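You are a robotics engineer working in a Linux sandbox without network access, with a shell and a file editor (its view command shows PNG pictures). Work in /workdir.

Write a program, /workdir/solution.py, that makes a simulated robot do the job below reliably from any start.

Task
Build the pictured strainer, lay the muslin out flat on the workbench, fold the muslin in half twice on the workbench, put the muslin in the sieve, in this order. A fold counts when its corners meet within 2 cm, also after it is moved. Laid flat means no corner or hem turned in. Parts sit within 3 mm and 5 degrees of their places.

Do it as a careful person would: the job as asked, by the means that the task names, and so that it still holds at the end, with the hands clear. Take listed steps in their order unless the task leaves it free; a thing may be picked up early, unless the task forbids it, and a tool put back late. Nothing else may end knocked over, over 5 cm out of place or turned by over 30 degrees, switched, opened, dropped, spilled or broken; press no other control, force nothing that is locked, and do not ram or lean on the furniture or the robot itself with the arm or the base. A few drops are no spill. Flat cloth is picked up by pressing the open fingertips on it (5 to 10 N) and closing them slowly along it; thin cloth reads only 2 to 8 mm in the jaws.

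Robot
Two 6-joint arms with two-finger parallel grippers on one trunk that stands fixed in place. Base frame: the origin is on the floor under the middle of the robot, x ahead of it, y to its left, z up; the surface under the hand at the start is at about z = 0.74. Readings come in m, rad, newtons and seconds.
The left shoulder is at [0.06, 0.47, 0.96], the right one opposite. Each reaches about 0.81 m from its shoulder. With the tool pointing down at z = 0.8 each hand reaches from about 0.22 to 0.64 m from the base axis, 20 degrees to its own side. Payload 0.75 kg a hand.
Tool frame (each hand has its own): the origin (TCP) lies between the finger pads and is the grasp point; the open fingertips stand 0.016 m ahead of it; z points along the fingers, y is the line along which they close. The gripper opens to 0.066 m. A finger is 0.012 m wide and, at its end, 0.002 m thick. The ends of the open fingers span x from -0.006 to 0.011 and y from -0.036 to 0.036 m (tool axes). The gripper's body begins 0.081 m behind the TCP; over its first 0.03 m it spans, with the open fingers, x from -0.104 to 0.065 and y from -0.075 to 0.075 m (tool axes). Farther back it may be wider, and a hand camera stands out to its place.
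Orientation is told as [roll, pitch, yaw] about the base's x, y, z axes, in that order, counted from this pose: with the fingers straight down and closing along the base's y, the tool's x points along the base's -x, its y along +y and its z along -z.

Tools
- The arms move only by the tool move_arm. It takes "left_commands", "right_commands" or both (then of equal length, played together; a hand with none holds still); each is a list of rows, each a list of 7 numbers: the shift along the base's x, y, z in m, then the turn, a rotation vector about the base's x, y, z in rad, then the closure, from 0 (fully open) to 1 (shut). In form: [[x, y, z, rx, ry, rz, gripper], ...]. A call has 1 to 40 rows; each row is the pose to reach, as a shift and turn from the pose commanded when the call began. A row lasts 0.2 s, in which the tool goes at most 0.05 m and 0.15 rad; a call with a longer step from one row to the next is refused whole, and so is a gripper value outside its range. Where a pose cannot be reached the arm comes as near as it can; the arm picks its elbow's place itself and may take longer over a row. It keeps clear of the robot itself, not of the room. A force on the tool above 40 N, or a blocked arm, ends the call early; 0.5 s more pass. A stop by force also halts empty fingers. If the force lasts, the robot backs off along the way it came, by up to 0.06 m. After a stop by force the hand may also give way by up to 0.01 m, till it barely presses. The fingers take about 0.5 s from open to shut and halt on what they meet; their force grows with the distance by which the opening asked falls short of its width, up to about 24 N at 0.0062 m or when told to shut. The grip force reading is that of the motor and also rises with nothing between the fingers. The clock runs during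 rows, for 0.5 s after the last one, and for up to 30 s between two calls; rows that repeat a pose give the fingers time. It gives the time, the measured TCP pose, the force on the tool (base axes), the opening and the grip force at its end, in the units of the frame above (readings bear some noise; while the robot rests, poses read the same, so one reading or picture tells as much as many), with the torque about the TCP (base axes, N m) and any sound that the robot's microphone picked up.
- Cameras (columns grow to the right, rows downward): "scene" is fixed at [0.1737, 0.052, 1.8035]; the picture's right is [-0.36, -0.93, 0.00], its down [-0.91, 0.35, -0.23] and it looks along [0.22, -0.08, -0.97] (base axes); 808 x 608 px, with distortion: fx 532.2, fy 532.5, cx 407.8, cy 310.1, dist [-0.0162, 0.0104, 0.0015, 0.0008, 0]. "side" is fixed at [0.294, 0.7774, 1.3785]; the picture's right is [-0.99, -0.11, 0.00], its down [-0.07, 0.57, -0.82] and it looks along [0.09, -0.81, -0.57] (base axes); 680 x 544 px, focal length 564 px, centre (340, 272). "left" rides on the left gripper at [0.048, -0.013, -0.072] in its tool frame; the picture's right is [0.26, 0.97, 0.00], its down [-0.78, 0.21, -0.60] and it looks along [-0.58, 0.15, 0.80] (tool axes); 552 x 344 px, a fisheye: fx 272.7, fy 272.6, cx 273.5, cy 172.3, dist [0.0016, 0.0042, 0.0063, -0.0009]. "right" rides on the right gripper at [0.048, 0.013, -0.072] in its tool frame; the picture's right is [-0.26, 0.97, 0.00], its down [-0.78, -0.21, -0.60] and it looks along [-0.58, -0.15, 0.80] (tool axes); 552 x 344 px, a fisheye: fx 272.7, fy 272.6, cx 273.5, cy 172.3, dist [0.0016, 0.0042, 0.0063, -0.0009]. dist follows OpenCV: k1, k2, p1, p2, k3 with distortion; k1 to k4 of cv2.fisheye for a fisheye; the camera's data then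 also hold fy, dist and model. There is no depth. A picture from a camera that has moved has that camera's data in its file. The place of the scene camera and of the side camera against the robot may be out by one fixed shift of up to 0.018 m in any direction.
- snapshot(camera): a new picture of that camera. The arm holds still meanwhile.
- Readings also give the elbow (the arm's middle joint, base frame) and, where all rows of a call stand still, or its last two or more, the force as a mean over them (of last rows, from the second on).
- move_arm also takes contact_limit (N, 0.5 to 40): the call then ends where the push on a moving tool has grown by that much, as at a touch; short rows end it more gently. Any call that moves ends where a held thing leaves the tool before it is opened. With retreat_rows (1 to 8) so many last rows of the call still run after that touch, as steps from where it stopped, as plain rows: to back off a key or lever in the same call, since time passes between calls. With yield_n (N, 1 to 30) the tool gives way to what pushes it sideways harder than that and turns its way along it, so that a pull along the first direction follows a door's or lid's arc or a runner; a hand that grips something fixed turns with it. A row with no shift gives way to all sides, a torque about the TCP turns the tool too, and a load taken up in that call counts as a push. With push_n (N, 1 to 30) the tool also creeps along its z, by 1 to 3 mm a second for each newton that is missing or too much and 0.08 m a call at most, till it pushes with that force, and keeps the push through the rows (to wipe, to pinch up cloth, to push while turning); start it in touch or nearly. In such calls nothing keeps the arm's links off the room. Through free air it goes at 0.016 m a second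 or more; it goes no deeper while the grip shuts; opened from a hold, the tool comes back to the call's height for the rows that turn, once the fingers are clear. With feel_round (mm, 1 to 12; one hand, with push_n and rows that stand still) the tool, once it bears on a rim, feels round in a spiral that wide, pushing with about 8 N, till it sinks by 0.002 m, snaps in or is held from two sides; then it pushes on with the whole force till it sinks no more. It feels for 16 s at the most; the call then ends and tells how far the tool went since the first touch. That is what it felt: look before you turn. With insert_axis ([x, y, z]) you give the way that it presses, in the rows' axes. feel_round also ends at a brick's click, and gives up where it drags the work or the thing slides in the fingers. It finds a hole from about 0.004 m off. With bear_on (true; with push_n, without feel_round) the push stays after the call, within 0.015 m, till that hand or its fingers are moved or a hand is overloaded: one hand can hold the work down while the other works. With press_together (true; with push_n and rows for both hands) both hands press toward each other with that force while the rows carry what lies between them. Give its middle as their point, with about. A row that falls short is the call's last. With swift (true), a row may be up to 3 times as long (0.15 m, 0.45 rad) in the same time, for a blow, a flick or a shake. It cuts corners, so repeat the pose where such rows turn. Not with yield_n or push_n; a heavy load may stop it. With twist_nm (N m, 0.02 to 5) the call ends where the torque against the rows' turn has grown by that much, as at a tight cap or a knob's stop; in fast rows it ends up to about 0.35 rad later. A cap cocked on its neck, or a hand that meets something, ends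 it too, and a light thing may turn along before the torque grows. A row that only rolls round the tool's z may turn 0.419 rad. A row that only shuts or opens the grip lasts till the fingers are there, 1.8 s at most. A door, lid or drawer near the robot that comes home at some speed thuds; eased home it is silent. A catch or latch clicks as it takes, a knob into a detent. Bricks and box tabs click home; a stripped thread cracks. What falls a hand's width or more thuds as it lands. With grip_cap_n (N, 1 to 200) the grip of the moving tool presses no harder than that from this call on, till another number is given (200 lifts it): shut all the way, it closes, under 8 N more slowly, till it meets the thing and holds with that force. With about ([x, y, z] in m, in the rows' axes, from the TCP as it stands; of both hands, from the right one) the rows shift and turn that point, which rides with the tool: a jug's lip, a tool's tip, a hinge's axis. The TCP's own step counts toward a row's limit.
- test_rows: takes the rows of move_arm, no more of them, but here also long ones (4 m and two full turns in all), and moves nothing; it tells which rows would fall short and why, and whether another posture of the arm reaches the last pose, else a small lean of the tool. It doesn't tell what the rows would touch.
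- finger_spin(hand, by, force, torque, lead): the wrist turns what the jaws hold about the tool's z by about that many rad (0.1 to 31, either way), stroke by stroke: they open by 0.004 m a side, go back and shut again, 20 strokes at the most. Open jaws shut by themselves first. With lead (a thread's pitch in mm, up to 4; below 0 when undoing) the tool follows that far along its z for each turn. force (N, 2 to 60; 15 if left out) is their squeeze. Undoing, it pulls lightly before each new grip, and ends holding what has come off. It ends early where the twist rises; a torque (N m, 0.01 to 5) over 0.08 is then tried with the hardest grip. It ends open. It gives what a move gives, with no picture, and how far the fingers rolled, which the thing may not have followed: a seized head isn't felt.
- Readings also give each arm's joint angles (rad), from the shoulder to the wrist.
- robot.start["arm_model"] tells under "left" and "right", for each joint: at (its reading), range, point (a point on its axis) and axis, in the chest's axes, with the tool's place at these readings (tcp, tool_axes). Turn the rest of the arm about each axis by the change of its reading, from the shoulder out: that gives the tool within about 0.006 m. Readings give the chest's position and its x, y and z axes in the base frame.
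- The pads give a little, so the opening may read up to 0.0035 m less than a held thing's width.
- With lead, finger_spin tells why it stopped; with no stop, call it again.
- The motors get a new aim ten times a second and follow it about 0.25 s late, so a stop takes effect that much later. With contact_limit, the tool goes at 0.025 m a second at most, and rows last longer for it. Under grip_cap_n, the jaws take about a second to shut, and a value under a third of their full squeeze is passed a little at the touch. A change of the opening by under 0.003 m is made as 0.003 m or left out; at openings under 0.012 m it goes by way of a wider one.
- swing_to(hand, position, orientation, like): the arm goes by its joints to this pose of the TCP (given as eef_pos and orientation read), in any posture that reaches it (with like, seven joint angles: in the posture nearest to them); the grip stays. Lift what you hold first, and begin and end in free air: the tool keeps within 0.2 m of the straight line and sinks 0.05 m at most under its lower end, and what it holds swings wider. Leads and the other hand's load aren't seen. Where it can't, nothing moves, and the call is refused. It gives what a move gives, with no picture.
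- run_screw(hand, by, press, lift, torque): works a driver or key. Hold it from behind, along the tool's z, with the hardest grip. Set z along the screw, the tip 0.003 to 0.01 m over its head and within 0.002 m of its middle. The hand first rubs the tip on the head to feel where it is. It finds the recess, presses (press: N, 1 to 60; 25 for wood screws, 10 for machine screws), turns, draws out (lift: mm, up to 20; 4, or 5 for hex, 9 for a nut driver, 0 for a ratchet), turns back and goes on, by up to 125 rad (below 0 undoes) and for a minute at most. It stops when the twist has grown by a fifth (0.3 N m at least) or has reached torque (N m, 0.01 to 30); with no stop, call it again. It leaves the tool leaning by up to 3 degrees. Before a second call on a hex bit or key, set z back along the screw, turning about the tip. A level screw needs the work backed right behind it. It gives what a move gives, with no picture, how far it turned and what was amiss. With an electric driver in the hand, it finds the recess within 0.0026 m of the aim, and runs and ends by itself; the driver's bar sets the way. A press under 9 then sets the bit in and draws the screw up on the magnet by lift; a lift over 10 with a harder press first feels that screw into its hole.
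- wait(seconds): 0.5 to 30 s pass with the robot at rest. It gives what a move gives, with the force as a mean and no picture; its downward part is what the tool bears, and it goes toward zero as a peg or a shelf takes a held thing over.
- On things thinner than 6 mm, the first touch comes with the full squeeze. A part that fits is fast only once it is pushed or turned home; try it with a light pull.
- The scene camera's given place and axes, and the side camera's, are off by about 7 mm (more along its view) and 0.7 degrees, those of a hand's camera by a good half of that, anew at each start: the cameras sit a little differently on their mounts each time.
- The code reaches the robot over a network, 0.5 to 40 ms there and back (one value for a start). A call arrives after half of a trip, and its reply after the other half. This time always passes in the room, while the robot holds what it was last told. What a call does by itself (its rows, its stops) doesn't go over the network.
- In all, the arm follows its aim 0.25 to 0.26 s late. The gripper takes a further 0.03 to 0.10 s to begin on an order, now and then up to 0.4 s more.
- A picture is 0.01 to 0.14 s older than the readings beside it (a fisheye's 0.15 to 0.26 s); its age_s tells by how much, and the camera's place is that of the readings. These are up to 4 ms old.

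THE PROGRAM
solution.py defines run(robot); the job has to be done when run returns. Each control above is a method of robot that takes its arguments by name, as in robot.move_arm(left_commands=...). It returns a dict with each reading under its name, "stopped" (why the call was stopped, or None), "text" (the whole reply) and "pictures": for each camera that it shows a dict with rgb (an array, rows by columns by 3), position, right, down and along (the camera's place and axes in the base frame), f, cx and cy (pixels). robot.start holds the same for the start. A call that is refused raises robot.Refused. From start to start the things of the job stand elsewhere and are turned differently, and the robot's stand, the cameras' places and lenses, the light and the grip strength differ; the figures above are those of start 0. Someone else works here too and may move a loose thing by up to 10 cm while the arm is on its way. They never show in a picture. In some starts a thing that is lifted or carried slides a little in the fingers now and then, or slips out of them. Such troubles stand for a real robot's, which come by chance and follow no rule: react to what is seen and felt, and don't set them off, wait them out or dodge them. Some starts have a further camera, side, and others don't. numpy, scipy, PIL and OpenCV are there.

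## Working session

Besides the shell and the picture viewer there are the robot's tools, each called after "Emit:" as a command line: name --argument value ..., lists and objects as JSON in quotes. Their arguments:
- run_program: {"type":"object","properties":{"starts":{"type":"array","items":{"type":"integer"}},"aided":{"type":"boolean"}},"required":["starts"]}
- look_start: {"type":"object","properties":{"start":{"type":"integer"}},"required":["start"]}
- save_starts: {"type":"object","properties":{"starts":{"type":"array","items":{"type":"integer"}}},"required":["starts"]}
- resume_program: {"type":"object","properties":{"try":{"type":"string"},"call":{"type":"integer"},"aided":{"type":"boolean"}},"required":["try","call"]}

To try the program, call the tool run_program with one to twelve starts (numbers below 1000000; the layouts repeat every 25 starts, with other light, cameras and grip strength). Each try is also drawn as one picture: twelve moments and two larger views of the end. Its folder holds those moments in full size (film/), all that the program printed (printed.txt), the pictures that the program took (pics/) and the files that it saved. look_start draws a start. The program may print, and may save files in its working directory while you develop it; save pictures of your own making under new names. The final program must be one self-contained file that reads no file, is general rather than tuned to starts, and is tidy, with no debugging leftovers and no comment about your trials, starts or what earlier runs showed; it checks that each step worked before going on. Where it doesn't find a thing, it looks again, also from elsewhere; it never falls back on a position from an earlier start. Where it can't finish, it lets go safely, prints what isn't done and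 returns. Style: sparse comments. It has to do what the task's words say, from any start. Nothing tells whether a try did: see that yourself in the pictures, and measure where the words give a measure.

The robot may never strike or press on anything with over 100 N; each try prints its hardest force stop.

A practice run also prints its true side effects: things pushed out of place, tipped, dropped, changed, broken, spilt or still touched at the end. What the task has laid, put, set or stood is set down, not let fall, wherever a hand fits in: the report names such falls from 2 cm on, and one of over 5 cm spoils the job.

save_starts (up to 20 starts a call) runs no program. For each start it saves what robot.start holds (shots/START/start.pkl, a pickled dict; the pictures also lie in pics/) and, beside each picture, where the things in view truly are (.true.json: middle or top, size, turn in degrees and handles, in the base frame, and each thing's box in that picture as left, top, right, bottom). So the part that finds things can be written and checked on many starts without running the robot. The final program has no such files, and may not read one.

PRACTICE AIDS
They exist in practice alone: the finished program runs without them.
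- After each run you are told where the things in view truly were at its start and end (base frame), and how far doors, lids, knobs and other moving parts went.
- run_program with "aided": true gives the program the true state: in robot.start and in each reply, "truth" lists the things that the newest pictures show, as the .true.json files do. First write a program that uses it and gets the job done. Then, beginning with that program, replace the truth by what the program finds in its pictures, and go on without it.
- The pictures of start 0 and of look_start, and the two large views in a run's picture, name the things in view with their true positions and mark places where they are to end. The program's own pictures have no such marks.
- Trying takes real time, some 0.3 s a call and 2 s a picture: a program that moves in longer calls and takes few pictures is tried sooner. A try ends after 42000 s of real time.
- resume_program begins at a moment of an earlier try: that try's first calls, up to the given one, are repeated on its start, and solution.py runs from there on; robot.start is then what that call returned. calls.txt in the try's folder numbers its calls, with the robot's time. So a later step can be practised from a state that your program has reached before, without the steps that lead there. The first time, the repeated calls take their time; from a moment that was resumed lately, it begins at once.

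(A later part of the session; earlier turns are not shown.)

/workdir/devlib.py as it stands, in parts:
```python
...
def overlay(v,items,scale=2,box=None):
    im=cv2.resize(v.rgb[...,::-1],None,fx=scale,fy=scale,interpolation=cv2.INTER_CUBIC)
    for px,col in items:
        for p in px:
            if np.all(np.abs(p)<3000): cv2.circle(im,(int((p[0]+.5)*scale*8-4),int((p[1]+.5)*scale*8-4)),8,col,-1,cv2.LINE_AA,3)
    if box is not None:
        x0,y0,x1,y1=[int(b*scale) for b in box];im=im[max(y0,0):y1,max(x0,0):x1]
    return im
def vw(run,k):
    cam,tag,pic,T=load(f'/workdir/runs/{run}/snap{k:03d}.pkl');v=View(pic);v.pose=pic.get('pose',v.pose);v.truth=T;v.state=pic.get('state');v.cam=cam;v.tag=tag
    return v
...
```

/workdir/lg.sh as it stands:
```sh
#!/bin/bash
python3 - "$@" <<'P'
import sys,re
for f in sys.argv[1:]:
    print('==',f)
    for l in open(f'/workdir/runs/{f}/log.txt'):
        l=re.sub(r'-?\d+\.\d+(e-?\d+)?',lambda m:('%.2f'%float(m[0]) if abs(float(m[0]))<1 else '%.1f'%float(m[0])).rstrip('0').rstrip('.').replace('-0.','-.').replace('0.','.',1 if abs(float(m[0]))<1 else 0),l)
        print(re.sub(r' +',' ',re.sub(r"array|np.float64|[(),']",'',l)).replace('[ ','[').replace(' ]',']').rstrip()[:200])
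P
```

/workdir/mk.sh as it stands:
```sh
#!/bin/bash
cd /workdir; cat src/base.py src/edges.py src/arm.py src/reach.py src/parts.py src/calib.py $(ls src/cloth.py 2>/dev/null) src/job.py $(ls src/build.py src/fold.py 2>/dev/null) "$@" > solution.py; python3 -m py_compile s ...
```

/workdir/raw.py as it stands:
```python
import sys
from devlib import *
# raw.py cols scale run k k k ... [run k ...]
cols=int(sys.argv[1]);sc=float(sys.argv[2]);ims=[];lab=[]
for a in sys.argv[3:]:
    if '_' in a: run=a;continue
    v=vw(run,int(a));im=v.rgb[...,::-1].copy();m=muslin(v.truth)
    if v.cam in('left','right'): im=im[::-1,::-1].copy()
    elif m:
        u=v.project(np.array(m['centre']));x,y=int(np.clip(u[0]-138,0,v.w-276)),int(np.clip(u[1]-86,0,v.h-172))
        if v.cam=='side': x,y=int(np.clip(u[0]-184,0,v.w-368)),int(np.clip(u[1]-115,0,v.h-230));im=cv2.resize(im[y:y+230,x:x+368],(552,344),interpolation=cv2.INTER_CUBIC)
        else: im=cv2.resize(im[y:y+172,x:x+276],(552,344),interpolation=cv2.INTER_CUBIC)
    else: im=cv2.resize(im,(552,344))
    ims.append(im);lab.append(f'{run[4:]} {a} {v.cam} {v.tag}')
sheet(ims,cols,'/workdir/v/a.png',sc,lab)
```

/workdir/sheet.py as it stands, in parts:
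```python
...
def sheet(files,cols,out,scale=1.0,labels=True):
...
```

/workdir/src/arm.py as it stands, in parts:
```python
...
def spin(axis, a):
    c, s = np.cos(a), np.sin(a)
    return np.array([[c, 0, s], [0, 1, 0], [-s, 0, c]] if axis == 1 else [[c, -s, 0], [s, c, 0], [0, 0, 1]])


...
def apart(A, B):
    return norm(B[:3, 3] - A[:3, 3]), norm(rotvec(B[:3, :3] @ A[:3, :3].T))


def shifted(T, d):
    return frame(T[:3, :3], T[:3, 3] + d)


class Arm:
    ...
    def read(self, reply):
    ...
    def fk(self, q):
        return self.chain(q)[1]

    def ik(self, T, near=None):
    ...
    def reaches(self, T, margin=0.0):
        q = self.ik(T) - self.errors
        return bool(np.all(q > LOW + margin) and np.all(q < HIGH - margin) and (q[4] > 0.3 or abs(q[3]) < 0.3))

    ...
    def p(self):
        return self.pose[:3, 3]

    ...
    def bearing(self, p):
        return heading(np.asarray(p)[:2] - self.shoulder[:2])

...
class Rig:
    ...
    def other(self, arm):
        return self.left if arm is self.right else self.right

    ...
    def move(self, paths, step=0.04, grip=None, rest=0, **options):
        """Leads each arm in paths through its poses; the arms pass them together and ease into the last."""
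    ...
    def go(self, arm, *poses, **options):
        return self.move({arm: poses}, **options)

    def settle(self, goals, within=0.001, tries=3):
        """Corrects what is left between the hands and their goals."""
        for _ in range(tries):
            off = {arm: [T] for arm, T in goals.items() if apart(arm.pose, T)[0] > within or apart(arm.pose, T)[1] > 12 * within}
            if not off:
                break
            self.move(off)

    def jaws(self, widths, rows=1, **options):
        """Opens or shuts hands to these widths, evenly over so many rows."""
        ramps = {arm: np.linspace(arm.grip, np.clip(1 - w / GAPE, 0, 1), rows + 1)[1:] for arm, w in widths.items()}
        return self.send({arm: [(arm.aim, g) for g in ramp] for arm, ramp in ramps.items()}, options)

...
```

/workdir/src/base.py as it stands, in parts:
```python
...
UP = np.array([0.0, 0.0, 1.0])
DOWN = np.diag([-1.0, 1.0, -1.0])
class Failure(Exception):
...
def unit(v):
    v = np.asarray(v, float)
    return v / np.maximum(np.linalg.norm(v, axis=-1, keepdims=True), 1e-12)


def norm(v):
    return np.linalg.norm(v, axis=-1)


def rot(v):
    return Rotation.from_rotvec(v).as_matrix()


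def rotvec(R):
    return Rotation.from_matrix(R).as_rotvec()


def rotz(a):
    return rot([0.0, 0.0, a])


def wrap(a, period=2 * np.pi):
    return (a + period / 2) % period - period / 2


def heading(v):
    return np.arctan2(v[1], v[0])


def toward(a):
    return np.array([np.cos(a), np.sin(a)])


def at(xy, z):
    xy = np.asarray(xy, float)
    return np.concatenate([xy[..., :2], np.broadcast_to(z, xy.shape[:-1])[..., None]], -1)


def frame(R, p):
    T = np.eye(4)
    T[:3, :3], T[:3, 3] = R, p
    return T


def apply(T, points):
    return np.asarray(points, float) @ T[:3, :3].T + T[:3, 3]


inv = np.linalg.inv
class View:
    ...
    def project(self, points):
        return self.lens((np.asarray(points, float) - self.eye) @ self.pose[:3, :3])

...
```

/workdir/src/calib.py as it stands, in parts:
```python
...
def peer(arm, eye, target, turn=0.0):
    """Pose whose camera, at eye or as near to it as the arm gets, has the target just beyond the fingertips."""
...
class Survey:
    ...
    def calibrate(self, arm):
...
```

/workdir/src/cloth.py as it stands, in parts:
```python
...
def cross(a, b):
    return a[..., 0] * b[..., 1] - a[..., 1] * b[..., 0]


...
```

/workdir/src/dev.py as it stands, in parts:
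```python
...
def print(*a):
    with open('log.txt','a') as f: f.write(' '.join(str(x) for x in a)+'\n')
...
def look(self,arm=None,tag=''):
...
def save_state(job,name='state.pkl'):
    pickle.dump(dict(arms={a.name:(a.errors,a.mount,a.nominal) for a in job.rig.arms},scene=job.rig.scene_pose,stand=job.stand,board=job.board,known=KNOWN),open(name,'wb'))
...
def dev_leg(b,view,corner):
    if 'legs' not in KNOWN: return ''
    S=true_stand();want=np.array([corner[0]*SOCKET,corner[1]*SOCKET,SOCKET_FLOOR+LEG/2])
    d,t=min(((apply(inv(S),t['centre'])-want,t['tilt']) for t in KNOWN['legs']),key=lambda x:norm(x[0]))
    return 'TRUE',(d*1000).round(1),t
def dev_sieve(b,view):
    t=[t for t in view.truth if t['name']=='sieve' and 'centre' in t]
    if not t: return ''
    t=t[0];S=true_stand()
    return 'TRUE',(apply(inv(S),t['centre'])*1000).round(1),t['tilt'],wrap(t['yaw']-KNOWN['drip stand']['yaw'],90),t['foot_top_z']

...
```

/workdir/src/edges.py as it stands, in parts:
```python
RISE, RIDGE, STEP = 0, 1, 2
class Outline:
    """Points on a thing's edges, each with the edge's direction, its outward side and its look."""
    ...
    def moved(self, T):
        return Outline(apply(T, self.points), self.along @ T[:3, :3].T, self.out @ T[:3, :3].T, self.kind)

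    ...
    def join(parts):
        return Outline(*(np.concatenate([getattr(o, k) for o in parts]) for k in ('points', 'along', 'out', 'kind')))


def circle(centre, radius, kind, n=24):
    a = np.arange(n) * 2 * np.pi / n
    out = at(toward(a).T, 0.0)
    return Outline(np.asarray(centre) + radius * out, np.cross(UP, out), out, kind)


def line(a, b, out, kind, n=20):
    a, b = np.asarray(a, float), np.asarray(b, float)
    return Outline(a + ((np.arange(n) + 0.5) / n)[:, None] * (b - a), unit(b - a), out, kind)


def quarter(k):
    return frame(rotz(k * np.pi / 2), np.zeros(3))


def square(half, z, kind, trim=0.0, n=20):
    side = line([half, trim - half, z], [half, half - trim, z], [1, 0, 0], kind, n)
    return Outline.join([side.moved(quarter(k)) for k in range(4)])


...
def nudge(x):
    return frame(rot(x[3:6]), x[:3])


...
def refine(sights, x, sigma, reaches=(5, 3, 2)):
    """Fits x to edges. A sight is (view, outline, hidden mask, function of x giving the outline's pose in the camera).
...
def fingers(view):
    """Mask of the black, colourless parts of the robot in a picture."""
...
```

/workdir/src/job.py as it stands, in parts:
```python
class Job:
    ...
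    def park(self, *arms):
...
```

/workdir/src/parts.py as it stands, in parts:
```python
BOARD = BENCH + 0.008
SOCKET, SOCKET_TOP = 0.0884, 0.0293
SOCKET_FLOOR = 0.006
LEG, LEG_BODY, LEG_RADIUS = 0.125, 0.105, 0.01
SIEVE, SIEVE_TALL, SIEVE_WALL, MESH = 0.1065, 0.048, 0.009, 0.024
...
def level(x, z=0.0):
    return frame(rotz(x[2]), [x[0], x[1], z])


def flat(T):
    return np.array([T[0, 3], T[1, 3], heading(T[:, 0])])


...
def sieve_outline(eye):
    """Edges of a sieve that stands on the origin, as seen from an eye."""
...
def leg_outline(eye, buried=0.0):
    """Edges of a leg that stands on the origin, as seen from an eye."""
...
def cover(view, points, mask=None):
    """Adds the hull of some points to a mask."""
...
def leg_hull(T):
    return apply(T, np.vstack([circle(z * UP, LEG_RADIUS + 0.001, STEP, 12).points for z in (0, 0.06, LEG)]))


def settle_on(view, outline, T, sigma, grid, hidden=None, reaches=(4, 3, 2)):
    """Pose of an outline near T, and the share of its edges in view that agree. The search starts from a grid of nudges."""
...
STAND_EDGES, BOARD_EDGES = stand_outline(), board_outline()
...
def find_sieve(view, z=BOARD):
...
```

View /workdir/v/a.png

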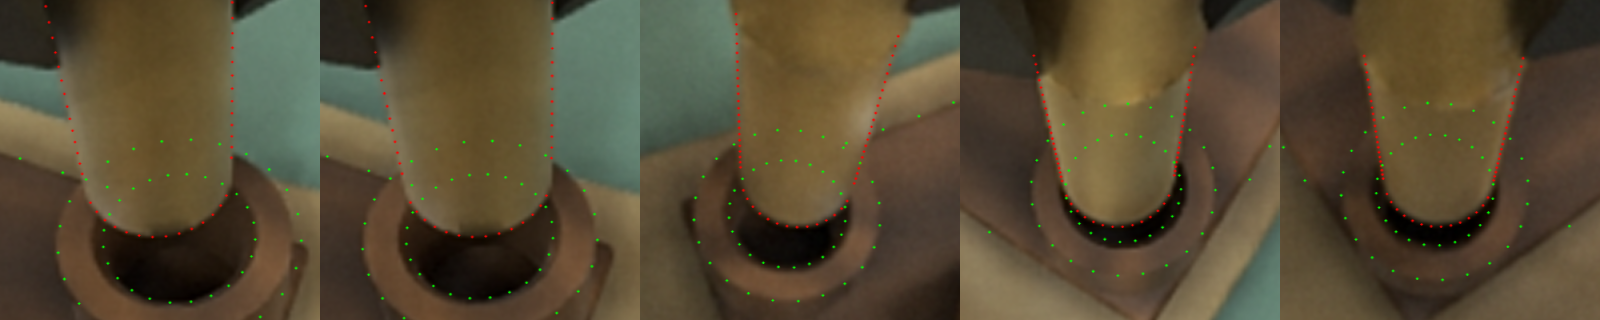

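```bash
cd /workdir; python3 - <<'P'
s=open('src/arm.py').read()
s=s.replace('''    def settle(self, goals''','''    def ease_down(self, arm, goal, drop=0.012):
        """Comes down to a pose so that every joint arrives turning as it would on the further way down."""
        q = arm.ik(goal, arm.q)
        turn = arm.ik(shifted(goal, -drop * UP), q) - q
        start = arm.fk(q - turn - np.where(turn < -1e-4, -0.007, 0.007))
        return self.go(arm, start, start, goal, step=0.01)

    def settle(self, goals''')
open('src/arm.py','w').write(s)
P
cat > src/build.py <<'P'


FIXED = (0, 1)
RACK = [(-0.126, w) for w in (-0.15, -0.09, -0.03, 0.03)]
SEAT = BOARD + SOCKET_FLOOR + LEG_BODY
DEPTH = SOCKET_TOP - SOCKET_FLOOR
CORNERS = ((1, -1), (1, 1), (-1, -1), (-1, 1))
LEVEL = [0.01, 0.01, 0.0015, 0.006, 0.006, 0.05]


def leaning(p, yaw, lean):
    return frame(spin(2, yaw) @ spin(1, -lean) @ DOWN, p)


def least_lean(arm, places, rise):
    """The least lean with which a hand gets to places, each a point and a yaw, and rises from them."""
    for lean in np.arange(0, 0.85, 0.03):
        if all(arm.reaches(leaning(p + z * UP, yaw, lean), 0.04) for (p, yaw), up in zip(places, rise) for z in (-0.005, up)):
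            return lean
    return np.inf


def plumb(T, p):
    """T stood upright at p by the least turn."""
    axis = np.cross(T[:3, 2], UP)
    return frame(rot(unit(axis) * np.arcsin(min(norm(axis), 1))) @ T[:3, :3], p)


def sieve_hull(T):
    return apply(T, np.vstack([square(SIEVE, z, STEP).points for z in (0, SIEVE_TALL)]))


class Builder:
    def __init__(self, job):
        self.job, self.rig = job, job.rig
        self.planted = []

    def socket(self, corner):
        return apply(self.job.stand, [corner[0] * SOCKET, corner[1] * SOCKET, SOCKET_FLOOR])

    def behind_legs(self, view, hidden):
        for corner in self.planted:
            cover(view, leg_hull(frame(np.eye(3), self.socket(corner))), hidden)
        return hidden

    def see_leg(self, view, T, span, buried=0.012, rise=0.002):
        outline = leg_outline(apply(inv(T), view.eye), buried)
        grid = [(span, 0.0015), (span, 0.0015), (rise, 0.002), FIXED, FIXED, FIXED]
        return settle_on(view, outline, T, [0.01, 0.01, rise, 0.01, 0.01, 1e-4], grid, fingers(view), (6, 4, 3, 2))

    def see_held_leg(self, view, arm, held):
        """The leg's pose in the hand, where it may have slid or pivoted about the closing line."""
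        outline = leg_outline(apply(inv(arm.pose @ held), view.eye)).moved(held)
        grid = [(0.004, 0.001), (0.001, 0.001), (0.016, 0.001), FIXED, (0.15, 0.03), FIXED]
        T, seen = settle_on(view, outline, arm.pose, [0.003, 0.001, 0.008, 0.008, 0.05, 1e-4], grid, fingers(view), (5, 3, 2))
        return inv(arm.pose) @ T @ held, seen

    def see_socket(self, view, corner, hidden, span):
        """Where the hand's camera has a socket's floor, or None."""
        grid = [(span, 0.002), (span, 0.002), FIXED, FIXED, FIXED, (4 * span, 0.012)]
        stand, seen = settle_on(view, STAND_EDGES, self.job.stand, LEVEL, grid, self.behind_legs(view, hidden))
        if seen < 0.3:
            return None, seen
        self.job.stand = level(flat(stand), BOARD)
        floor = frame(np.eye(3), apply(stand, [corner[0] * SOCKET, corner[1] * SOCKET, SOCKET_FLOOR]))
        ring = Outline.join([circle(DEPTH * UP, 0.0111, RISE, 48), circle(DEPTH * UP, 0.0168, STEP, 36)])
        x, _, _ = refine([(view, ring, hidden, lambda x: inv(view.pose) @ shifted(floor, at(x, 0.0)))], np.zeros(2), [0.001] * 2, (3, 2))
        return floor[:3, 3] + at(x, 0.0), seen

    def take_leg(self, arm, foot, lean):
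        """Grips a standing leg and lifts it; gives its pose in the hand."""
        rig, yaw = self.rig, arm.bearing(foot)
        height = 0.087 if lean < 0.3 else 0.055
        leg = frame(rotz(yaw), foot)
        rig.go(arm, shifted(leaning(foot + height * UP, yaw, lean), (LEG + 0.03 - height) * UP), step=0.048, grip=0.3)
        for span in (0.012, 0.004):
            leg, seen = self.see_leg(rig.look(arm), leg, span)
            print('  leg seen', round(seen, 2), (leg[:3, 3] - foot) * 1000)
            if seen < 0.45:
                return None
            grasp = leaning(apply(leg, height * UP), yaw, lean)
            if apart(arm.pose, grasp)[0] > 0.0015:
                rig.go(arm, shifted(grasp, max(arm.p[2] - grasp[2, 3], 0) * UP), grasp, step=0.025)
        rig.jaws({arm: 0}, 3)
        if not 0.014 < arm.width < 0.022:
            rig.jaws({arm: 0.046})
            return None
        held = inv(arm.pose) @ leg
        held[1, 3] = 0
        rig.go(arm, shifted(arm.pose, 0.025 * UP), step=0.012)
        return held

    def align_leg(self, arm, held, corner):
        """Brings the held leg plumb over a socket; gives its pose in the hand and the pose it is to have."""
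        for k in range(5):
            view = self.rig.look(arm)
            if arm.width < 0.014:
                return None
            held, seen = self.see_held_leg(view, arm, held)
            floor, sure = self.see_socket(view, corner, cover(view, leg_hull(arm.pose @ held), fingers(view)), 0.006 if k else 0.012)
            if floor is None or seen < 0.4:
                print('  lost', seen, sure)
                return None
            leg = plumb(arm.pose @ held, floor)
            off = (arm.pose @ held)[:3, 3] - floor
            print('  hover', view.number, round(seen, 2), round(sure, 2), 'off', off * 1000, 'held', held[:3, 3] * 1000, 'tilt', np.degrees((arm.pose @ held)[:2, 2]), dev_leg(self, view, corner))
            if k == 4 or (norm(off[:2]) < 0.0005 + 0.0002 * k and off[2] < DEPTH + 0.009 and norm((arm.pose @ held)[:2, 2]) < 0.02):
                return held, leg
            self.rig.ease_down(arm, shifted(leg, (DEPTH + 0.005) * UP) @ inv(held))

    def plant_leg(self, arm, held, corner):
        rig = self.rig
        turn = frame(rotz(arm.bearing(self.socket(corner)) - arm.bearing(arm.p)), np.zeros(3))
        leg = plumb(turn @ arm.pose @ held, self.socket(corner))
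        clear = BOARD + 0.065 - (arm.pose @ held)[2, 3]
        rig.go(arm, shifted(arm.pose, clear * UP), shifted(leg, 0.06 * UP) @ inv(held), shifted(leg, (DEPTH + 0.018) * UP) @ inv(held), step=0.04)
        for aside in (0.0, 0.0, 0.0012, -0.0012, 0.0024, -0.0024):
            aligned = self.align_leg(arm, held, corner)
            if aligned is None:
                return False
            held, leg = aligned
            leg = shifted(leg, aside * at(toward(arm.bearing(arm.p)), 0.0))
            rig.go(arm, shifted(leg, (DEPTH - 0.011) * UP) @ inv(held), step=0.004, touch=True)
            off = (arm.pose @ held)[:3, 3] - leg[:3, 3]
            print('  probe', off * 1000)
            if off[2] < DEPTH - 0.007:
                break
            rig.go(arm, shifted(leg, (DEPTH + 0.014) * UP) @ inv(held), step=0.01)
        else:
            return False
        rig.go(arm, shifted(leg, -0.001 * UP) @ inv(held), step=0.005, touch=True)
        print('  down', ((arm.pose @ held)[:3, 3] - leg[:3, 3]) * 1000)
        rig.jaws({arm: 0.026}, 2)
        rig.jaws({arm: 0.046})
        rig.go(arm, shifted(arm.pose, (BOARD + LEG + 0.03 - arm.p[2]) * UP))
        view = rig.look(arm)
        T, seen = self.see_leg(view, leg, 0.004, DEPTH, 0.012)
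        print('  planted', round(seen, 2), (T[:3, 3] - leg[:3, 3]) * 1000, np.degrees(T[:2, 2]), dev_leg(self, view, corner))
        self.planted.append(corner)
        return True

    def legs(self):
        rig, job = self.rig, self.job
        free = [apply(job.board, [*slot, 0]) for slot in RACK]
        for corner in CORNERS:
            options = []
            for arm in rig.arms:
                k = -1 if arm.side > 0 else 0
                places = [(p + 0.06 * UP, arm.bearing(p)) for p in (free[k], self.socket(corner))]
                options.append((least_lean(arm, places, (0.1, 0.08)) + 0.1 * (arm is rig.right), k, arm))
            lean, k, arm = min(options, key=lambda o: o[0])
            lean -= 0.1 * (arm is rig.right)
            print('corner', corner, arm.name, round(lean, 2), rig.clock)
            job.park(rig.other(arm))
            held = self.take_leg(arm, free.pop(k), lean)
            if held is None or not self.plant_leg(arm, held, corner):
                raise Failure('leg')

    def see_sieve(self, view, T, grid, sigma, hidden):
        return settle_on(view, sieve_outline(apply(inv(T), view.eye)), T, sigma, grid, hidden, (6, 4, 3, 2))

    def sieve_grips(self, sieve):
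        """Ways to carry the sieve by a wall: cost, arm, its pose in the sieve, and the sieve's quarter turns on the legs."""
        seat = shifted(self.job.stand, (SEAT - BOARD) * UP)
        legs = np.array([self.socket(c)[:2] for c in self.planted])
        for arm in self.rig.arms:
            for wall in range(4):
                for yaw in (0, np.pi):
                    local = quarter(wall) @ frame(rotz(yaw), [0, SIEVE - SIEVE_WALL / 2, SIEVE_TALL - 0.003])
                    for k in range(4):
                        ends = [sieve @ local, seat @ quarter(k) @ local]
                        places = [(T[:3, 3], heading(T[:, 0])) for T in ends]
                        twist = [abs(wrap(a - arm.bearing(p))) for p, a in places]
                        if max(twist) < 1.4 and norm(legs - ends[0][:2, 3]).min() > 0.11:
                            lean = least_lean(arm, places, (0.15, 0.04))
                            if np.isfinite(lean):
                                cost = lean + 0.1 * sum(twist) + 0.3 * abs(wrap(places[0][1] - places[1][1]))
                                yield cost, arm, local @ leaning(np.zeros(3), 0, lean), k

    def watch(self, arms, sieve, span):
        """Poses of the sieve and the stand from the scene camera and some hands' cameras together."""
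        views = [self.rig.look(arm) for arm in arms] + [self.rig.look()]
        masks = [fingers(view) for view in views]
        grid = [(span, 0.002)] * 3 + [(4 * span, 0.015)] * 2 + [FIXED]
        sieve, _ = self.see_sieve(views[0], sieve, grid, [0.005] * 3 + [0.03] * 3, masks[0])
        stand, sights = self.job.stand, []
        for k, (view, mask) in enumerate(zip(views, masks)):
            def eye(x, k=k, view=view):
                return inv(view.pose @ nudge(x[9 + 6 * k:15 + 6 * k]))

            sights += [(view, sieve_outline(apply(inv(sieve), view.eye)), mask, lambda x, eye=eye: eye(x) @ sieve @ nudge(x)),
                       (view, STAND_EDGES, self.behind_legs(view, cover(view, sieve_hull(sieve), mask.copy())),
                        lambda x, eye=eye: eye(x) @ stand @ level(x[6:9]))]
        sigma = [0.005] * 3 + [0.03] * 3 + [0.003, 0.003, 0.02] + ([0.001] * 3 + [0.003] * 3) * len(arms) + [0.0005] * 6
        x, _, found = refine(sights, np.zeros(len(sigma)), sigma, (6, 4, 3, 2))
        self.job.stand = stand @ level(x[6:9])
        self.counts = [len(f[0]) for f in found]
        self.view = views[-1]
        return sieve @ nudge(x)

    def misplaced(self, sieve):
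        """How far each of the sieve's holes is from its place on the legs."""
        seat = shifted(self.job.stand, (SEAT - BOARD) * UP)
        seat = seat @ quarter(round(heading((inv(seat) @ sieve)[:, 0]) / (np.pi / 2)))
        holes = at(np.array(CORNERS) * SOCKET, 0.0)
        E = inv(seat) @ sieve
        print('  watch', self.view.number, self.counts, 'off', (sieve - seat)[:3, 3] * 1000, np.degrees(rotvec(E[:3, :3])), dev_sieve(self, self.view))
        return seat, apply(sieve, holes) - apply(seat, holes)

    def sieve(self):
        rig, job = self.rig, self.job
        job.park()
        sieve, seen = find_sieve(rig.look())
        cost, arm, local, k = min(self.sieve_grips(sieve), key=lambda o: o[0])
        print('sieve', seen, arm.name, cost, local[:3, 3], k, rig.clock)
        rig.go(arm, shifted(sieve @ local, 0.1 * UP), step=0.048, grip=0.45)
        for span in (0.01, 0.002):
            view = rig.look(arm)
            new, seen = self.see_sieve(view, sieve, [(span, 0.001), (span, 0.001), FIXED, FIXED, FIXED, (3 * span, 0.006)], LEVEL, fingers(view))
            print('  seen', seen, (new - sieve)[:3, 3] * 1000, np.degrees(rotvec(new[:3, :3] @ sieve[:3, :3].T)))
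            sieve = new
            if apart(arm.pose, sieve @ local)[0] > 0.0015:
                rig.go(arm, shifted(sieve @ local, max(arm.p[2] - (sieve @ local)[2, 3], 0) * UP), sieve @ local, step=0.025)
        rig.jaws({arm: 0}, 3)
        print('  width', arm.width)
        local = inv(sieve) @ arm.pose
        rig.go(arm, shifted(arm.pose, 0.03 * UP), shifted(arm.pose, 0.16 * UP), step=0.02)
        watcher = rig.other(arm)
        post = peer(watcher, apply(job.stand, [-0.26, 0.2 * watcher.side, 0.26]), apply(job.stand, [0, 0, 0.07]))
        seat = shifted(job.stand, (SEAT - BOARD) * UP) @ quarter(k)
        rig.move({arm: [shifted(seat, 0.048 * UP) @ local], watcher: [post]}, step=0.04)
        for attempt in range(5):
            for i in range(5):
                sieve = self.watch((watcher, arm), arm.pose @ inv(local), 0.008 if attempt + i == 0 else 0.004)
                seat, off = self.misplaced(sieve)
                local = inv(sieve) @ arm.pose
                if norm(off[:, :2]).max() < 0.001 + 0.0003 * i and np.ptp(off[:, 2]) < 0.004 and off[:, 2].max() < 0.036:
                    break
                rig.ease_down(arm, shifted(seat, 0.029 * UP) @ local)
            rig.go(arm, shifted(seat, 0.006 * UP) @ local, step=0.005, touch=True)
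            sieve = self.watch((watcher, arm), arm.pose @ inv(local), 0.008)
            seat, off = self.misplaced(sieve)
            if off[:, 2].max() < 0.014:
                break
            rig.go(arm, shifted(seat, 0.04 * UP) @ local, step=0.01)
        local = inv(sieve) @ arm.pose
        rig.go(arm, shifted(seat, -0.001 * UP) @ local, step=0.005, touch=True)
        rig.jaws({arm: 0.036}, 2)
        rig.go(arm, shifted(arm.pose, 0.08 * UP))
        self.misplaced(self.watch((watcher, arm), seat, 0.006))
        job.park()
        print('  end', dev_sieve(self, rig.look()), [dev_leg(self, None, c)[1:] for c in CORNERS])
P
sed -i 's/want=np.array(\[corner\[0\]\*SOCKET,corner\[1\]\*SOCKET/want=np.array([corner[0]*.0875,corner[1]*.0875/' src/dev.py
cat > src/exp5.py <<'P'


def run(robot):
    job=Job(robot);rig=job.rig
    job.calibrate()
    save_state(job)
    b=Builder(job)
    try:
        b.legs()
        b.sieve()
    except Failure as e: print('FAIL',e)
    save_state(job,'built.pkl')
    print('end',rig.clock)
P
./mk.sh src/dev.py src/exp5.py
```

```text
(no output)
```

Emit:
run_program --starts '[0,1,2,3]' --aided true

```text
start 0: the program ran to its end; ended at 155 s after 123 calls; force stops 0; side effects: strain leg1 is still touched; picture: runs/017_start0/film.png
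truly, at the start (base frame, m): bamboo leg middle [0.314, 0.178, 0.81], turned 91.0 degrees; bamboo leg middle [0.315, 0.118, 0.81], turned 91.0 degrees; bamboo leg middle [0.317, 0.058, 0.81], turned 91.0 degrees; bamboo leg middle [0.318, -0.002, 0.81], turned 91.0 degrees; sieve middle [0.529, 0.282, 0.772], turned -100.0 degrees; muslin middle [0.435, -0.242, 0.758], its own corners [[0.53, -0.269, 0.742], [0.497, -0.192, 0.741], [0.368, -0.155, 0.742], [0.414, -0.341, 0.741]], 26% lying open; workbench top [0.593, -0.23, 0.74], turned 91.0 degrees; sieve top [0.529, 0.282, 0.772], turned 80.0 degrees; parts board middle [0.44, 0.151, 0.75], turned -89.0 degrees; drip stand middle [0.478, 0.032, 0.771], turned -89.0 degrees; basket middle [0.384, -0.605, 0.765], turned -89.0 degrees
truly, at the end (base frame, m): bamboo leg middle [0.563, 0.124, 0.816], turned 106.0 degrees; bamboo leg middle [0.39, 0.118, 0.838], turned 98.0 degrees; bamboo leg middle [0.392, -0.057, 0.816], turned 79.0 degrees; bamboo leg middle [0.568, -0.052, 0.816], turned 69.0 degrees; sieve middle [0.529, 0.282, 0.772], turned -100.0 degrees; muslin middle [0.435, -0.242, 0.758], its own corners [[0.53, -0.269, 0.742], [0.497, -0.192, 0.741], [0.368, -0.155, 0.742], [0.414, -0.341, 0.741]], 26% lying open; workbench top [0.593, -0.23, 0.74], turned 91.0 degrees; sieve top [0.529, 0.282, 0.772], turned 80.0 degrees; parts board middle [0.44, 0.151, 0.75], turned -89.0 degrees; drip stand middle [0.478, 0.033, 0.771], turned -88.0 degrees; basket middle [0.384, -0.605, 0.765], turned -89.0 degrees; leaflet middle [0.791, 0.05, 0.873], turned -92.0 degrees

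start 1: the program ran to its end; ended at 71 s after 53 calls; force stops 0; side effects: strain leg3 is still touched; picture: runs/017_start1/film.png
truly, at the start (base frame, m): bamboo leg middle [0.395, 0.148, 0.81], turned 85.0 degrees; bamboo leg middle [0.391, 0.088, 0.81], turned 85.0 degrees; bamboo leg middle [0.386, 0.028, 0.81], turned 85.0 degrees; bamboo leg middle [0.381, -0.032, 0.81], turned 85.0 degrees; sieve middle [0.58, 0.251, 0.772], turned -92.0 degrees; muslin middle [0.426, -0.311, 0.761], its own corners [[0.517, -0.313, 0.748], [0.454, -0.26, 0.741], [0.347, -0.268, 0.742], [0.426, -0.421, 0.747]], 22% lying open; workbench top [0.63, -0.288, 0.74], turned 85.0 degrees; sieve top [0.58, 0.251, 0.772], turned 88.0 degrees; parts board middle [0.518, 0.108, 0.75], turned -95.0 degrees; drip stand middle [0.543, -0.015, 0.771], turned -95.0 degrees
truly, at the end (base frame, m): bamboo leg middle [0.395, 0.148, 0.81], turned 85.0 degrees; bamboo leg middle [0.391, 0.088, 0.81], turned 85.0 degrees; bamboo leg middle [0.386, 0.028, 0.81], turned 85.0 degrees; bamboo leg middle [0.608, -0.117, 0.839], turned 66.0 degrees; sieve middle [0.58, 0.251, 0.772], turned -92.0 degrees; muslin middle [0.426, -0.311, 0.761], its own corners [[0.517, -0.313, 0.748], [0.454, -0.26, 0.741], [0.347, -0.268, 0.742], [0.426, -0.421, 0.747]], 22% lying open; workbench top [0.63, -0.288, 0.74], turned 85.0 degrees; sieve top [0.58, 0.251, 0.772], turned 88.0 degrees; drip stand middle [0.543, -0.015, 0.771], turned -95.0 degrees; leaflet middle [0.84, -0.01, 0.873], turned -99.0 degrees; parts board middle [0.518, 0.108, 0.75], turned -95.0 degrees

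start 2: the program ran to its end; ended at 183 s after 166 calls; force stops 0; side effects: none; picture: runs/017_start2/film.png
truly, at the start (base frame, m): bamboo leg middle [0.392, 0.387, 0.81], turned 87.0 degrees; bamboo leg middle [0.389, 0.327, 0.81], turned 87.0 degrees; bamboo leg middle [0.385, 0.267, 0.81], turned 87.0 degrees; bamboo leg middle [0.382, 0.207, 0.81], turned 87.0 degrees; sieve middle [0.557, 0.467, 0.772], turned -93.0 degrees; muslin middle [0.46, -0.065, 0.761], its own corners [[0.55, -0.058, 0.748], [0.495, -0.015, 0.741], [0.384, -0.01, 0.741], [0.458, -0.168, 0.741]], 22% lying open; workbench top [0.637, -0.043, 0.74], turned 87.0 degrees; sieve top [0.557, 0.467, 0.772], turned 87.0 degrees; parts board middle [0.515, 0.35, 0.75], turned -93.0 degrees; drip stand middle [0.543, 0.228, 0.771], turned -93.0 degrees; basket middle [0.397, -0.4, 0.765], turned -93.0 degrees
truly, at the end (base frame, m): bamboo leg middle [0.628, 0.135, 0.816], turned 66.0 degrees; bamboo leg middle [0.637, 0.311, 0.816], turned 95.0 degrees; bamboo leg middle [0.452, 0.144, 0.816], turned 79.0 degrees; bamboo leg middle [0.461, 0.32, 0.816], turned 106.0 degrees; sieve middle [0.544, 0.227, 0.883], turned -93.0 degrees; muslin middle [0.46, -0.065, 0.761], its own corners [[0.55, -0.058, 0.748], [0.495, -0.015, 0.741], [0.384, -0.01, 0.741], [0.458, -0.168, 0.741]], 22% lying open; workbench top [0.637, -0.043, 0.74], turned 87.0 degrees; sieve top [0.544, 0.227, 0.883], turned 87.0 degrees; yellow key middle [0.416, -0.666, 0.773], slid to -0.0 (shut 0.0, open 0.002); basket middle [0.397, -0.4, 0.765], turned -93.0 degrees; pouch middle [0.375, -0.774, 0.759]; small balance middle [0.496, -0.621, 0.772], turned -93.0 degrees
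truly, parts that move: yellow key slides from 0 (shut) to 2 (open) mm: -0 at the start, -0 to -0 on the way, -0 at the end

start 3: the program ran to its end; ended at 190 s after 163 calls; force stops 0; side effects: none; picture: runs/017_start3/film.png
truly, at the start (base frame, m): bamboo leg middle [0.389, 0.159, 0.81], turned 90.0 degrees; bamboo leg middle [0.389, 0.099, 0.81], turned 90.0 degrees; bamboo leg middle [0.39, 0.039, 0.81], turned 90.0 degrees; bamboo leg middle [0.39, -0.021, 0.81], turned 90.0 degrees; sieve middle [0.617, 0.281, 0.772], turned -86.0 degrees; muslin middle [0.439, -0.291, 0.76], its own corners [[0.523, -0.286, 0.746], [0.464, -0.236, 0.741], [0.362, -0.235, 0.741], [0.435, -0.39, 0.741]], 22% lying open; workbench top [0.66, -0.255, 0.74], turned 90.0 degrees; sieve top [0.617, 0.281, 0.772], turned 94.0 degrees; parts board middle [0.514, 0.13, 0.75], turned -90.0 degrees; drip stand middle [0.55, 0.01, 0.771], turned -90.0 degrees; basket middle [0.442, -0.626, 0.765], turned -90.0 degrees
truly, at the end (base frame, m): bamboo leg middle [0.636, 0.097, 0.816], turned 99.0 degrees; bamboo leg middle [0.46, 0.097, 0.816], turned 96.0 degrees; bamboo leg middle [0.46, -0.079, 0.816], turned 78.0 degrees; bamboo leg middle [0.636, -0.079, 0.816], turned 69.0 degrees; sieve middle [0.548, 0.009, 0.883], turned -90.0 degrees; muslin middle [0.439, -0.291, 0.76], its own corners [[0.523, -0.286, 0.746], [0.464, -0.236, 0.741], [0.362, -0.235, 0.741], [0.435, -0.39, 0.741]], 22% lying open; workbench top [0.66, -0.255, 0.74], turned 90.0 degrees; sieve top [0.548, 0.009, 0.883], turned 90.0 degrees; basket middle [0.442, -0.626, 0.765], turned -90.0 degrees; folded yellow t-shirt middle [0.521, 0.581, 0.769], turned -89.0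 degrees
```

```bash
cd /workdir; ./lg.sh 017_start0 017_start1 017_start2 | grep -v "leg seen" | cut -c1-170; ./lg.sh 017_start3 | grep -A30 ^sieve
```

```text
== 017_start0
corner 1 -1 right .36 51.3
 hover 20 .94 .69 off [.47 2.1 44.2] held [17.3 -.38 49.1] tilt [-.77 -.85] TRUE [0. 1. 40.5] 1
 hover 21 .96 .5 off [.09 -.55 26.4] held [17.4 -.33 49.1] tilt [.25 .27] TRUE [-0. -0. 23.5] 0
 probe [.53 .45 11.1]
 down [1.3 1.7 3.1]
 planted .82 [.56 1.6 2.6] [.39 .06] TRUE [-.5 -.6 -.5] 0
corner 1 1 left .15 71.8
 hover 25 .67 .84 off [-5.2 -4.7 55.9] held [12.6 -1.3 77.9] tilt [-.75 1.5] TRUE [-1.6 -5.4 48.5] 1
 hover 26 .9 .71 off [1.2 -2.8 26.5] held [12.2 -1.3 83.8] tilt [1.1 .21] TRUE [3.6 -1.6 22.5] 1
 hover 27 .85 .68 off [.61 -1.5 28.6] held [12.2 -1.3 83.8] tilt [.06 .12] TRUE [1.6 -.6 24.5] 0
 hover 28 .83 .62 off [-1.2 .69 23.3] held [11.6 -1.1 83.7] tilt [-.37 -.2] TRUE [.6 .5 21.5] 0
 hover 29 .91 .76 off [2 .04 35.2] held [12.2 -1.3 83.7] tilt [.31 .08] TRUE [2.7 1.4 30.5] 0
 probe [1.3 -2.3 18.8]
 hover 30 .85 .55 off [-2.3 5.1 29.1] held [12.5 -1.2 83.6] tilt [.18 -.42] TRUE [.7 1.5 28.5] 1
 hover 31 .72 .73 off [-1.2 -2.7 33] held [13.5 -1.3 79.6] tilt [1.2 -.55] TRUE [1.5 -2.6 25.5] 0
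 hover 32 .87 .66 off [1.7 .31 22.7] held [12.8 -1.2 83.6] tilt [-.85 .38] TRUE [1.6 .4 20.5] 1
 hover 33 .87 .7 off [.12 -1.5 30.9] held [12.8 -1.1 83.6] tilt [-.28 .05] TRUE [.6 -.5 27.5] 0
 hover 34 .9 .66 off [.19 .03 28.2] held [12.8 -1.1 83.6] tilt [.05 -.12] TRUE [.6 .5 24.5] 0
 probe [-1.4 .63 10.4]
 down [1.7 -1.9 3.3]
 planted .92 [.83 -1.5 2.9] [.13 -.04] TRUE [.6 .5 -.5] 0
corner -1 -1 right .06 110.4
 hover 38 .66 .42 off [-1.6 3.6 36.4] held [2.7 1.2 86.7] tilt [-.36 -1.6] TRUE [-2.5 2.6 37.5] 1
 hover 39 .94 .4 off [-.81 -1.2 34.2] held [3.6 1.8 81.6] tilt [.77 .18] TRUE [-.6 -.5 30.5] 1
 hover 40 .94 .46 off [-.01 -.01 28.3] held [3.7 1.8 81.6] tilt [.17 -.17] TRUE [-.6 .5 24.5] 0
 probe [-.7 -.08 12.4]
 down [.19 1.3 2.8]
 planted .95 [-1.1 -.4 4.9] [.23 -.03] TRUE [-1.6 .6 -.5] 0
corner -1 1 left 0 137.8
 hover 44 .72 .62 off [-1.9 -.46 50.6] held [1.7 -1.4 82.4] tilt [-.7 1.6] TRUE [-.5 .6 43.5] 1
 hover 45 .76 .49 off [1.3 -2.4 28.4] held [1.8 -1.4 82.7] tilt [-.04 0] TRUE [2.5 -1.5 22.5] 1
 lost .74 .29
FAIL leg
end 155.1
== 017_start1
corner 1 -1 right .48 53.3
 hover 20 .5 .74 off [10.9 5.1 30.4] held [22.9 -.26 63.7] tilt [-8.6 -6] TRUE [2.6 -2. 41.5] 3
 hover 21 .57 .76 off [-8 -5 21.2] held [20.9 -.15 71.3] tilt [-3 -2.1] TRUE [-7.9 -7.9 40.5] 9
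 hover 22 .48 .45 off [-31.5 -20.6 15.1] held [22.8 .38 66.1] tilt [3.3 1.7] TRUE [-21.1 -17.1 31.5] 13
 lost .61 .16
FAIL leg
end 71
== 017_start2
corner 1 -1 left .36 52.5
 hover 20 .98 .42 off [5.5 -1.1 44.1] held [19.6 .3 57.4] tilt [-3 2.1] TRUE [2.2 .1 41.5] 4
 hover 21 .98 .41 off [-2 -.77 24.8] held [19.4 .32 57.4] tilt [.04 .17] TRUE [-1.7 -1.1 21.5] 0
 hover 22 .95 .44 off [-1.8 -1.1 23] held [19.7 .26 57.4] tilt [.29 .06] TRUE [-.7 -1.1 18.5] 0
 hover 23 .99 .5 off [2 .55 29.9] held [19.2 .19 57.5] tilt [-.68 .55] TRUE [1.1 1. 27.5] 1
 hover 24 .96 .44 off [-1.8 .17 22.8] held [19 .26 57.5] tilt [.22 -.24] TRUE [-1.7 -1.1 19.5] 0
 probe [-.14 -.05 10.5]
 down [1.7 -.45 5.9]
 planted .89 [4 -2.6 4.7] [.02 .03] TRUE [.3 -1. .5] 0
corner 1 1 left .06 76.7
 hover 28 .96 .71 off [1.5 2.5 54.8] held [5 -.41 84.6] tilt [-.21 .83] TRUE [2.9 3.4 52.5] 1
 hover 29 .95 .57 off [-.76 -2 26.9] held [5.1 -.35 84.5] tilt [.1 .26] TRUE [1.1 -1.7 24.5] 0
 hover 30 .94 .64 off [-.31 -.93 29] held [5.2 -.44 84.6] tilt [.09 .05] TRUE [2.1 -.7 26.5] 0
 hover 31 .91 .62 off [.04 .32 23.8] held [5.1 -.46 84.8] tilt [.3 -.11] TRUE [1. 1.3 20.5] 0
 probe [2.5 -.32 16.8]
 hover 32 .91 .6 off [-2.1 1.3 34] held [7.1 -.86 84.1] tilt [1.5 -.27] TRUE [1. 1.3 32.5] 2
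 hover 33 .92 .59 off [.52 -.64 27.3] held [7.4 -.84 84.3] tilt [.24 .06] TRUE [2. .3 24.5] 0
 hover 34 .92 .66 off [.6 .23 31.3] held [7.3 -.78 84.2] tilt [-.49 -.01] TRUE [1.9 2.3 28.5] 1
 probe [.33 -.7 13.7]
 down [1.9 -1.2 5.2]
 planted .88 [-.63 -.82 2.8] [.44 .03] TRUE [1. 1.3 -.5] 0
corner -1 -1 left 0 106.1
 hover 38 .77 .8 off [.59 -.57 45.8] held [-1.1 .08 84.6] tilt [-.12 .61] TRUE [-0. -.2 40.5] 2
 hover 39 .79 .76 off [.31 -1.6 29.8] held [-1.1 .1 85.3] tilt [-.27 .07] TRUE [0. -1.2 23.5] 1
 hover 40 .85 .78 off [1 .59 27.4] held [-1.6 .13 87] tilt [-.82 .74] TRUE [-.1 .8 23.5] 1
 hover 41 .9 .77 off [.77 -1.1 28.6] held [-1.5 .18 87.2] tilt [.04 -.16] TRUE [1. -1.1 25.5] 0
 hover 42 .84 .76 off [-.1 -.19 28.1] held [-1.6 .23 87.1] tilt [-.07 .21] TRUE [-0. -.2 24.5] 0
 probe [.63 -.94 13]
 down [1.3 -1.1 3]
 planted .84 [-.95 -.81 5] [.36 .18] TRUE [-1. -.3 .5] 0
corner -1 1 left 0 128.9
 hover 46 .89 .62 off [.93 2.7 41.1] held [-1.7 1.3 85.7] tilt [.36 -.39] TRUE [.6 3.1 38.5] 1
 hover 47 .93 .53 off [-1.1 -.69 28.9] held [-1.7 1.5 85.5] tilt [-.13 -.01] TRUE [-2.2 -.1 25.5] 0
 hover 48 .93 .53 off [-.18 -.17 28.7] held [-1.6 1.4 85.7] tilt [.05 .16] TRUE [-1.2 -0. 25.5] 0
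 probe [.51 .28 12.7]
 down [1.5 -.24 2.8]
 planted .71 [-1.3 .37 -4.2] [-.25 -.06] TRUE [-1.3 1. .5] 0
sieve .78 left .05 [0. .1 .04] 0 150.2
 seen .94 [3 2.5 1.4] [-.3 -.01 -.14]
 seen .49 [2.6 -.27 -.62] [-.03 .03 .3]
 width .01
 watch 55 [221 79 39 0 212 34] off [-2.3 5.5 46] [1.2 .32 .13] TRUE [-4. .8 182.] 1 0 [.91 .96]
 watch 58 [234 66 36 0 246 21] off [-.99 -1.9 31] [-.05 -.12 .02] TRUE [-1.8 -3.1 166.] 1 -1 [.89 .94]
 watch 61 [224 66 35 0 226 17] off [.95 1.3 28.1] [.06 .21 -.09] TRUE [0. 0. 162.] 0 -1 [.89 .94]
 watch 64 [231 68 44 0 247 16] off [.79 -0 29.5] [-.18 -.14 .01] TRUE [-.9 -2. 164.] 1 -1 [.89 .94]
 watch 67 [266 46 56 0 259 11] off [1.8 -1.5 6.1] [-.46 -.26 -.37] TRUE [-.9 -2. 143.] 1 -1 [.86 .92]
 watch 70 [277 32 91 0 286 17] off [4.1 -.6 -4.3] [.16 .36 .22] TRUE [-1. -.1 135.] 0 0 [.86 .91]
 end TRUE [-1. -.1 135.] 0 0 [.86 .91] [[.2 -0. -.5] 0 [-0. 1.2 -.5] 0 [-1. -.3 -.5] 0 [-1.3 1. -.5] 0]
end 182.9
sieve .96 left .32 [0. .1 .04] 0 162.1
 seen .94 [4.6 -4.3 .83] [-.45 -.17 -.22]
 seen .64 [.52 1 .01] [.05 -.02 .06]
 width .01
 watch 54 [144 87 30 0 242 22] off [.22 8.9 49.7] [1.1 -0 .26] TRUE [0. 4. 184.] 1 1 [.91 .96]
 watch 57 [164 72 21 0 245 16] off [.42 -3.4 25.7] [.57 .39 -.13] TRUE [0. -4. 160.] 0 0 [.88 .93]
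 watch 60 [143 70 29 0 263 34] off [.49 -.91 29] [-.15 -.06 -.16] TRUE [0. 0. 163.] 1 0 [.89 .94]
 watch 63 [160 66 24 0 269 32] off [.44 -.12 8.8] [.05 -.19 -.3] TRUE [0. 0. 143.] 1 0 [.86 .92]
 watch 66 [177 50 62 0 282 30] off [1.1 -.04 1.1] [.34 -.17 .15] TRUE [0. 0. 135.] 0 0 [.86 .91]
 end TRUE [0. 0. 135.] 0 0 [.86 .91] [[.5 -.5 -.5] 0 [.5 .5 -.5] 0 [-.5 -.5 -.5] 0 [-.5 .5 -.5] 0]
end 190.3
```

```bash
cd /workdir; ./lg.sh 017_start1 | head -4; python3 raw.py 3 0.8 017_start1 18 19 20 21 22 23
```

```text
== 017_start1
corner 1 -1 right .48 53.3
 leg seen .96 [1.4 1.5 -1.2]
 leg seen .89 [.48 -1.1 -.08]
```

View /workdir/v/a.png

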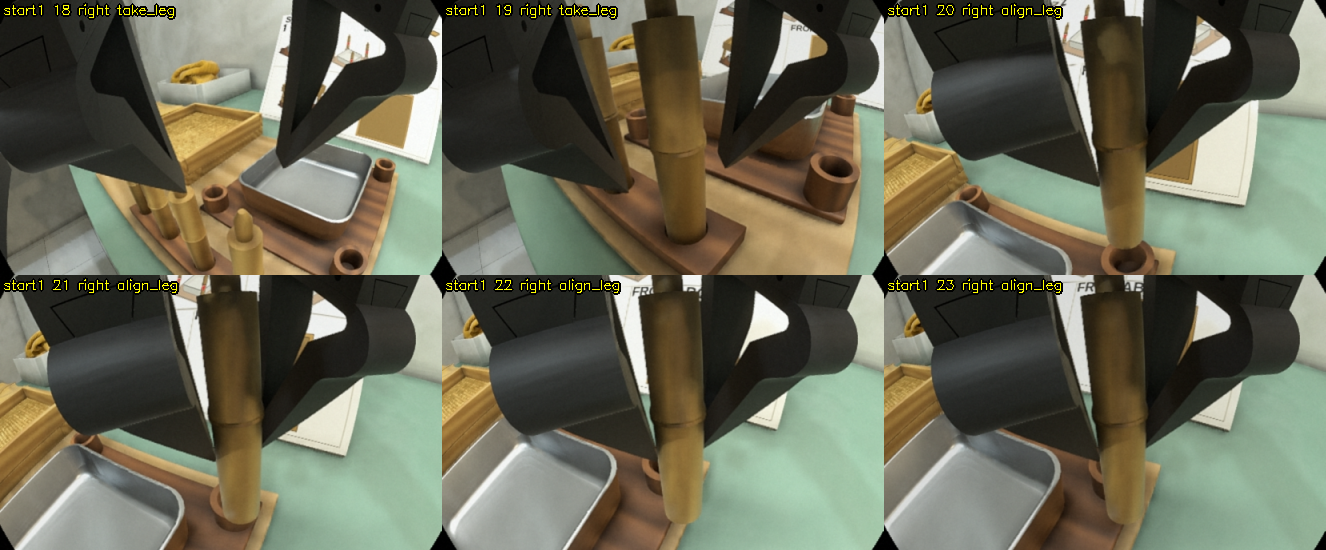

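```bash
cd /workdir; cat > t21.py <<'P'
from devlib import *
exec(open('src/build.py').read())
ims=[]
for run,k,lean,h in (('017_start1',20,.48,.055),('017_start1',22,.48,.055),('017_start0',25,.15,.087),('017_start0',38,.06,.087),('017_start2',38,0,.087)):
    v=vw(run,k);P=v.state[v.cam]['pose']
    held=inv(leaning(h*UP,0,lean))
    outline=leg_outline(apply(inv(P@held),v.eye)).moved(held)
    T,seen=settle_on(v,outline,P,[0.003,0.001,0.008,0.008,0.05,1e-4],[FIXED]*6,fingers(v),(5,3,2))
    print(k,seen,(inv(P)@T@held)[:3,3]*1000,held[:3,3]*1000,np.degrees(rotvec((inv(P)@T)[:3,:3])))
    c=v.project(apply(P@held,[0,0,.05]))
    im=overlay(v,[(v.project(apply(T,outline.points)),(0,0,255)),(v.project(apply(P,outline.points)),(0,255,0))],2,(c[0]-80,0,c[0]+80,344))
    ims.append(im[::-1,::-1])
sheet(ims,5,'v/a.png',0.9,['']*5)
P
python3 t21.py
```

```text
20 0.504 [24.9127 -0.0077 49.0069] [25.3979  0.     48.7847] [-0.1226 -1.0972  0.    ]
22 0.49606299212598426 [24.9132  0.02   49.3976] [25.3979  0.     48.7847] [-0.0437  0.8344  0.    ]
25 0.7244094488188977 [12.0043 -1.1824 83.1459] [13.0011  0.     86.0231] [ 0.6782 -1.8586 -0.    ]
38 0.6754385964912281 [ 3.0692  1.476  84.4655] [ 5.2169  0.     86.8434] [-1.3296 -1.6434  0.    ]
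38 0.8333333333333334 [-1.7264  0.2567 87.4655] [-0.  0. 87.] [ 0.2649 -1.4422  0.    ]
```

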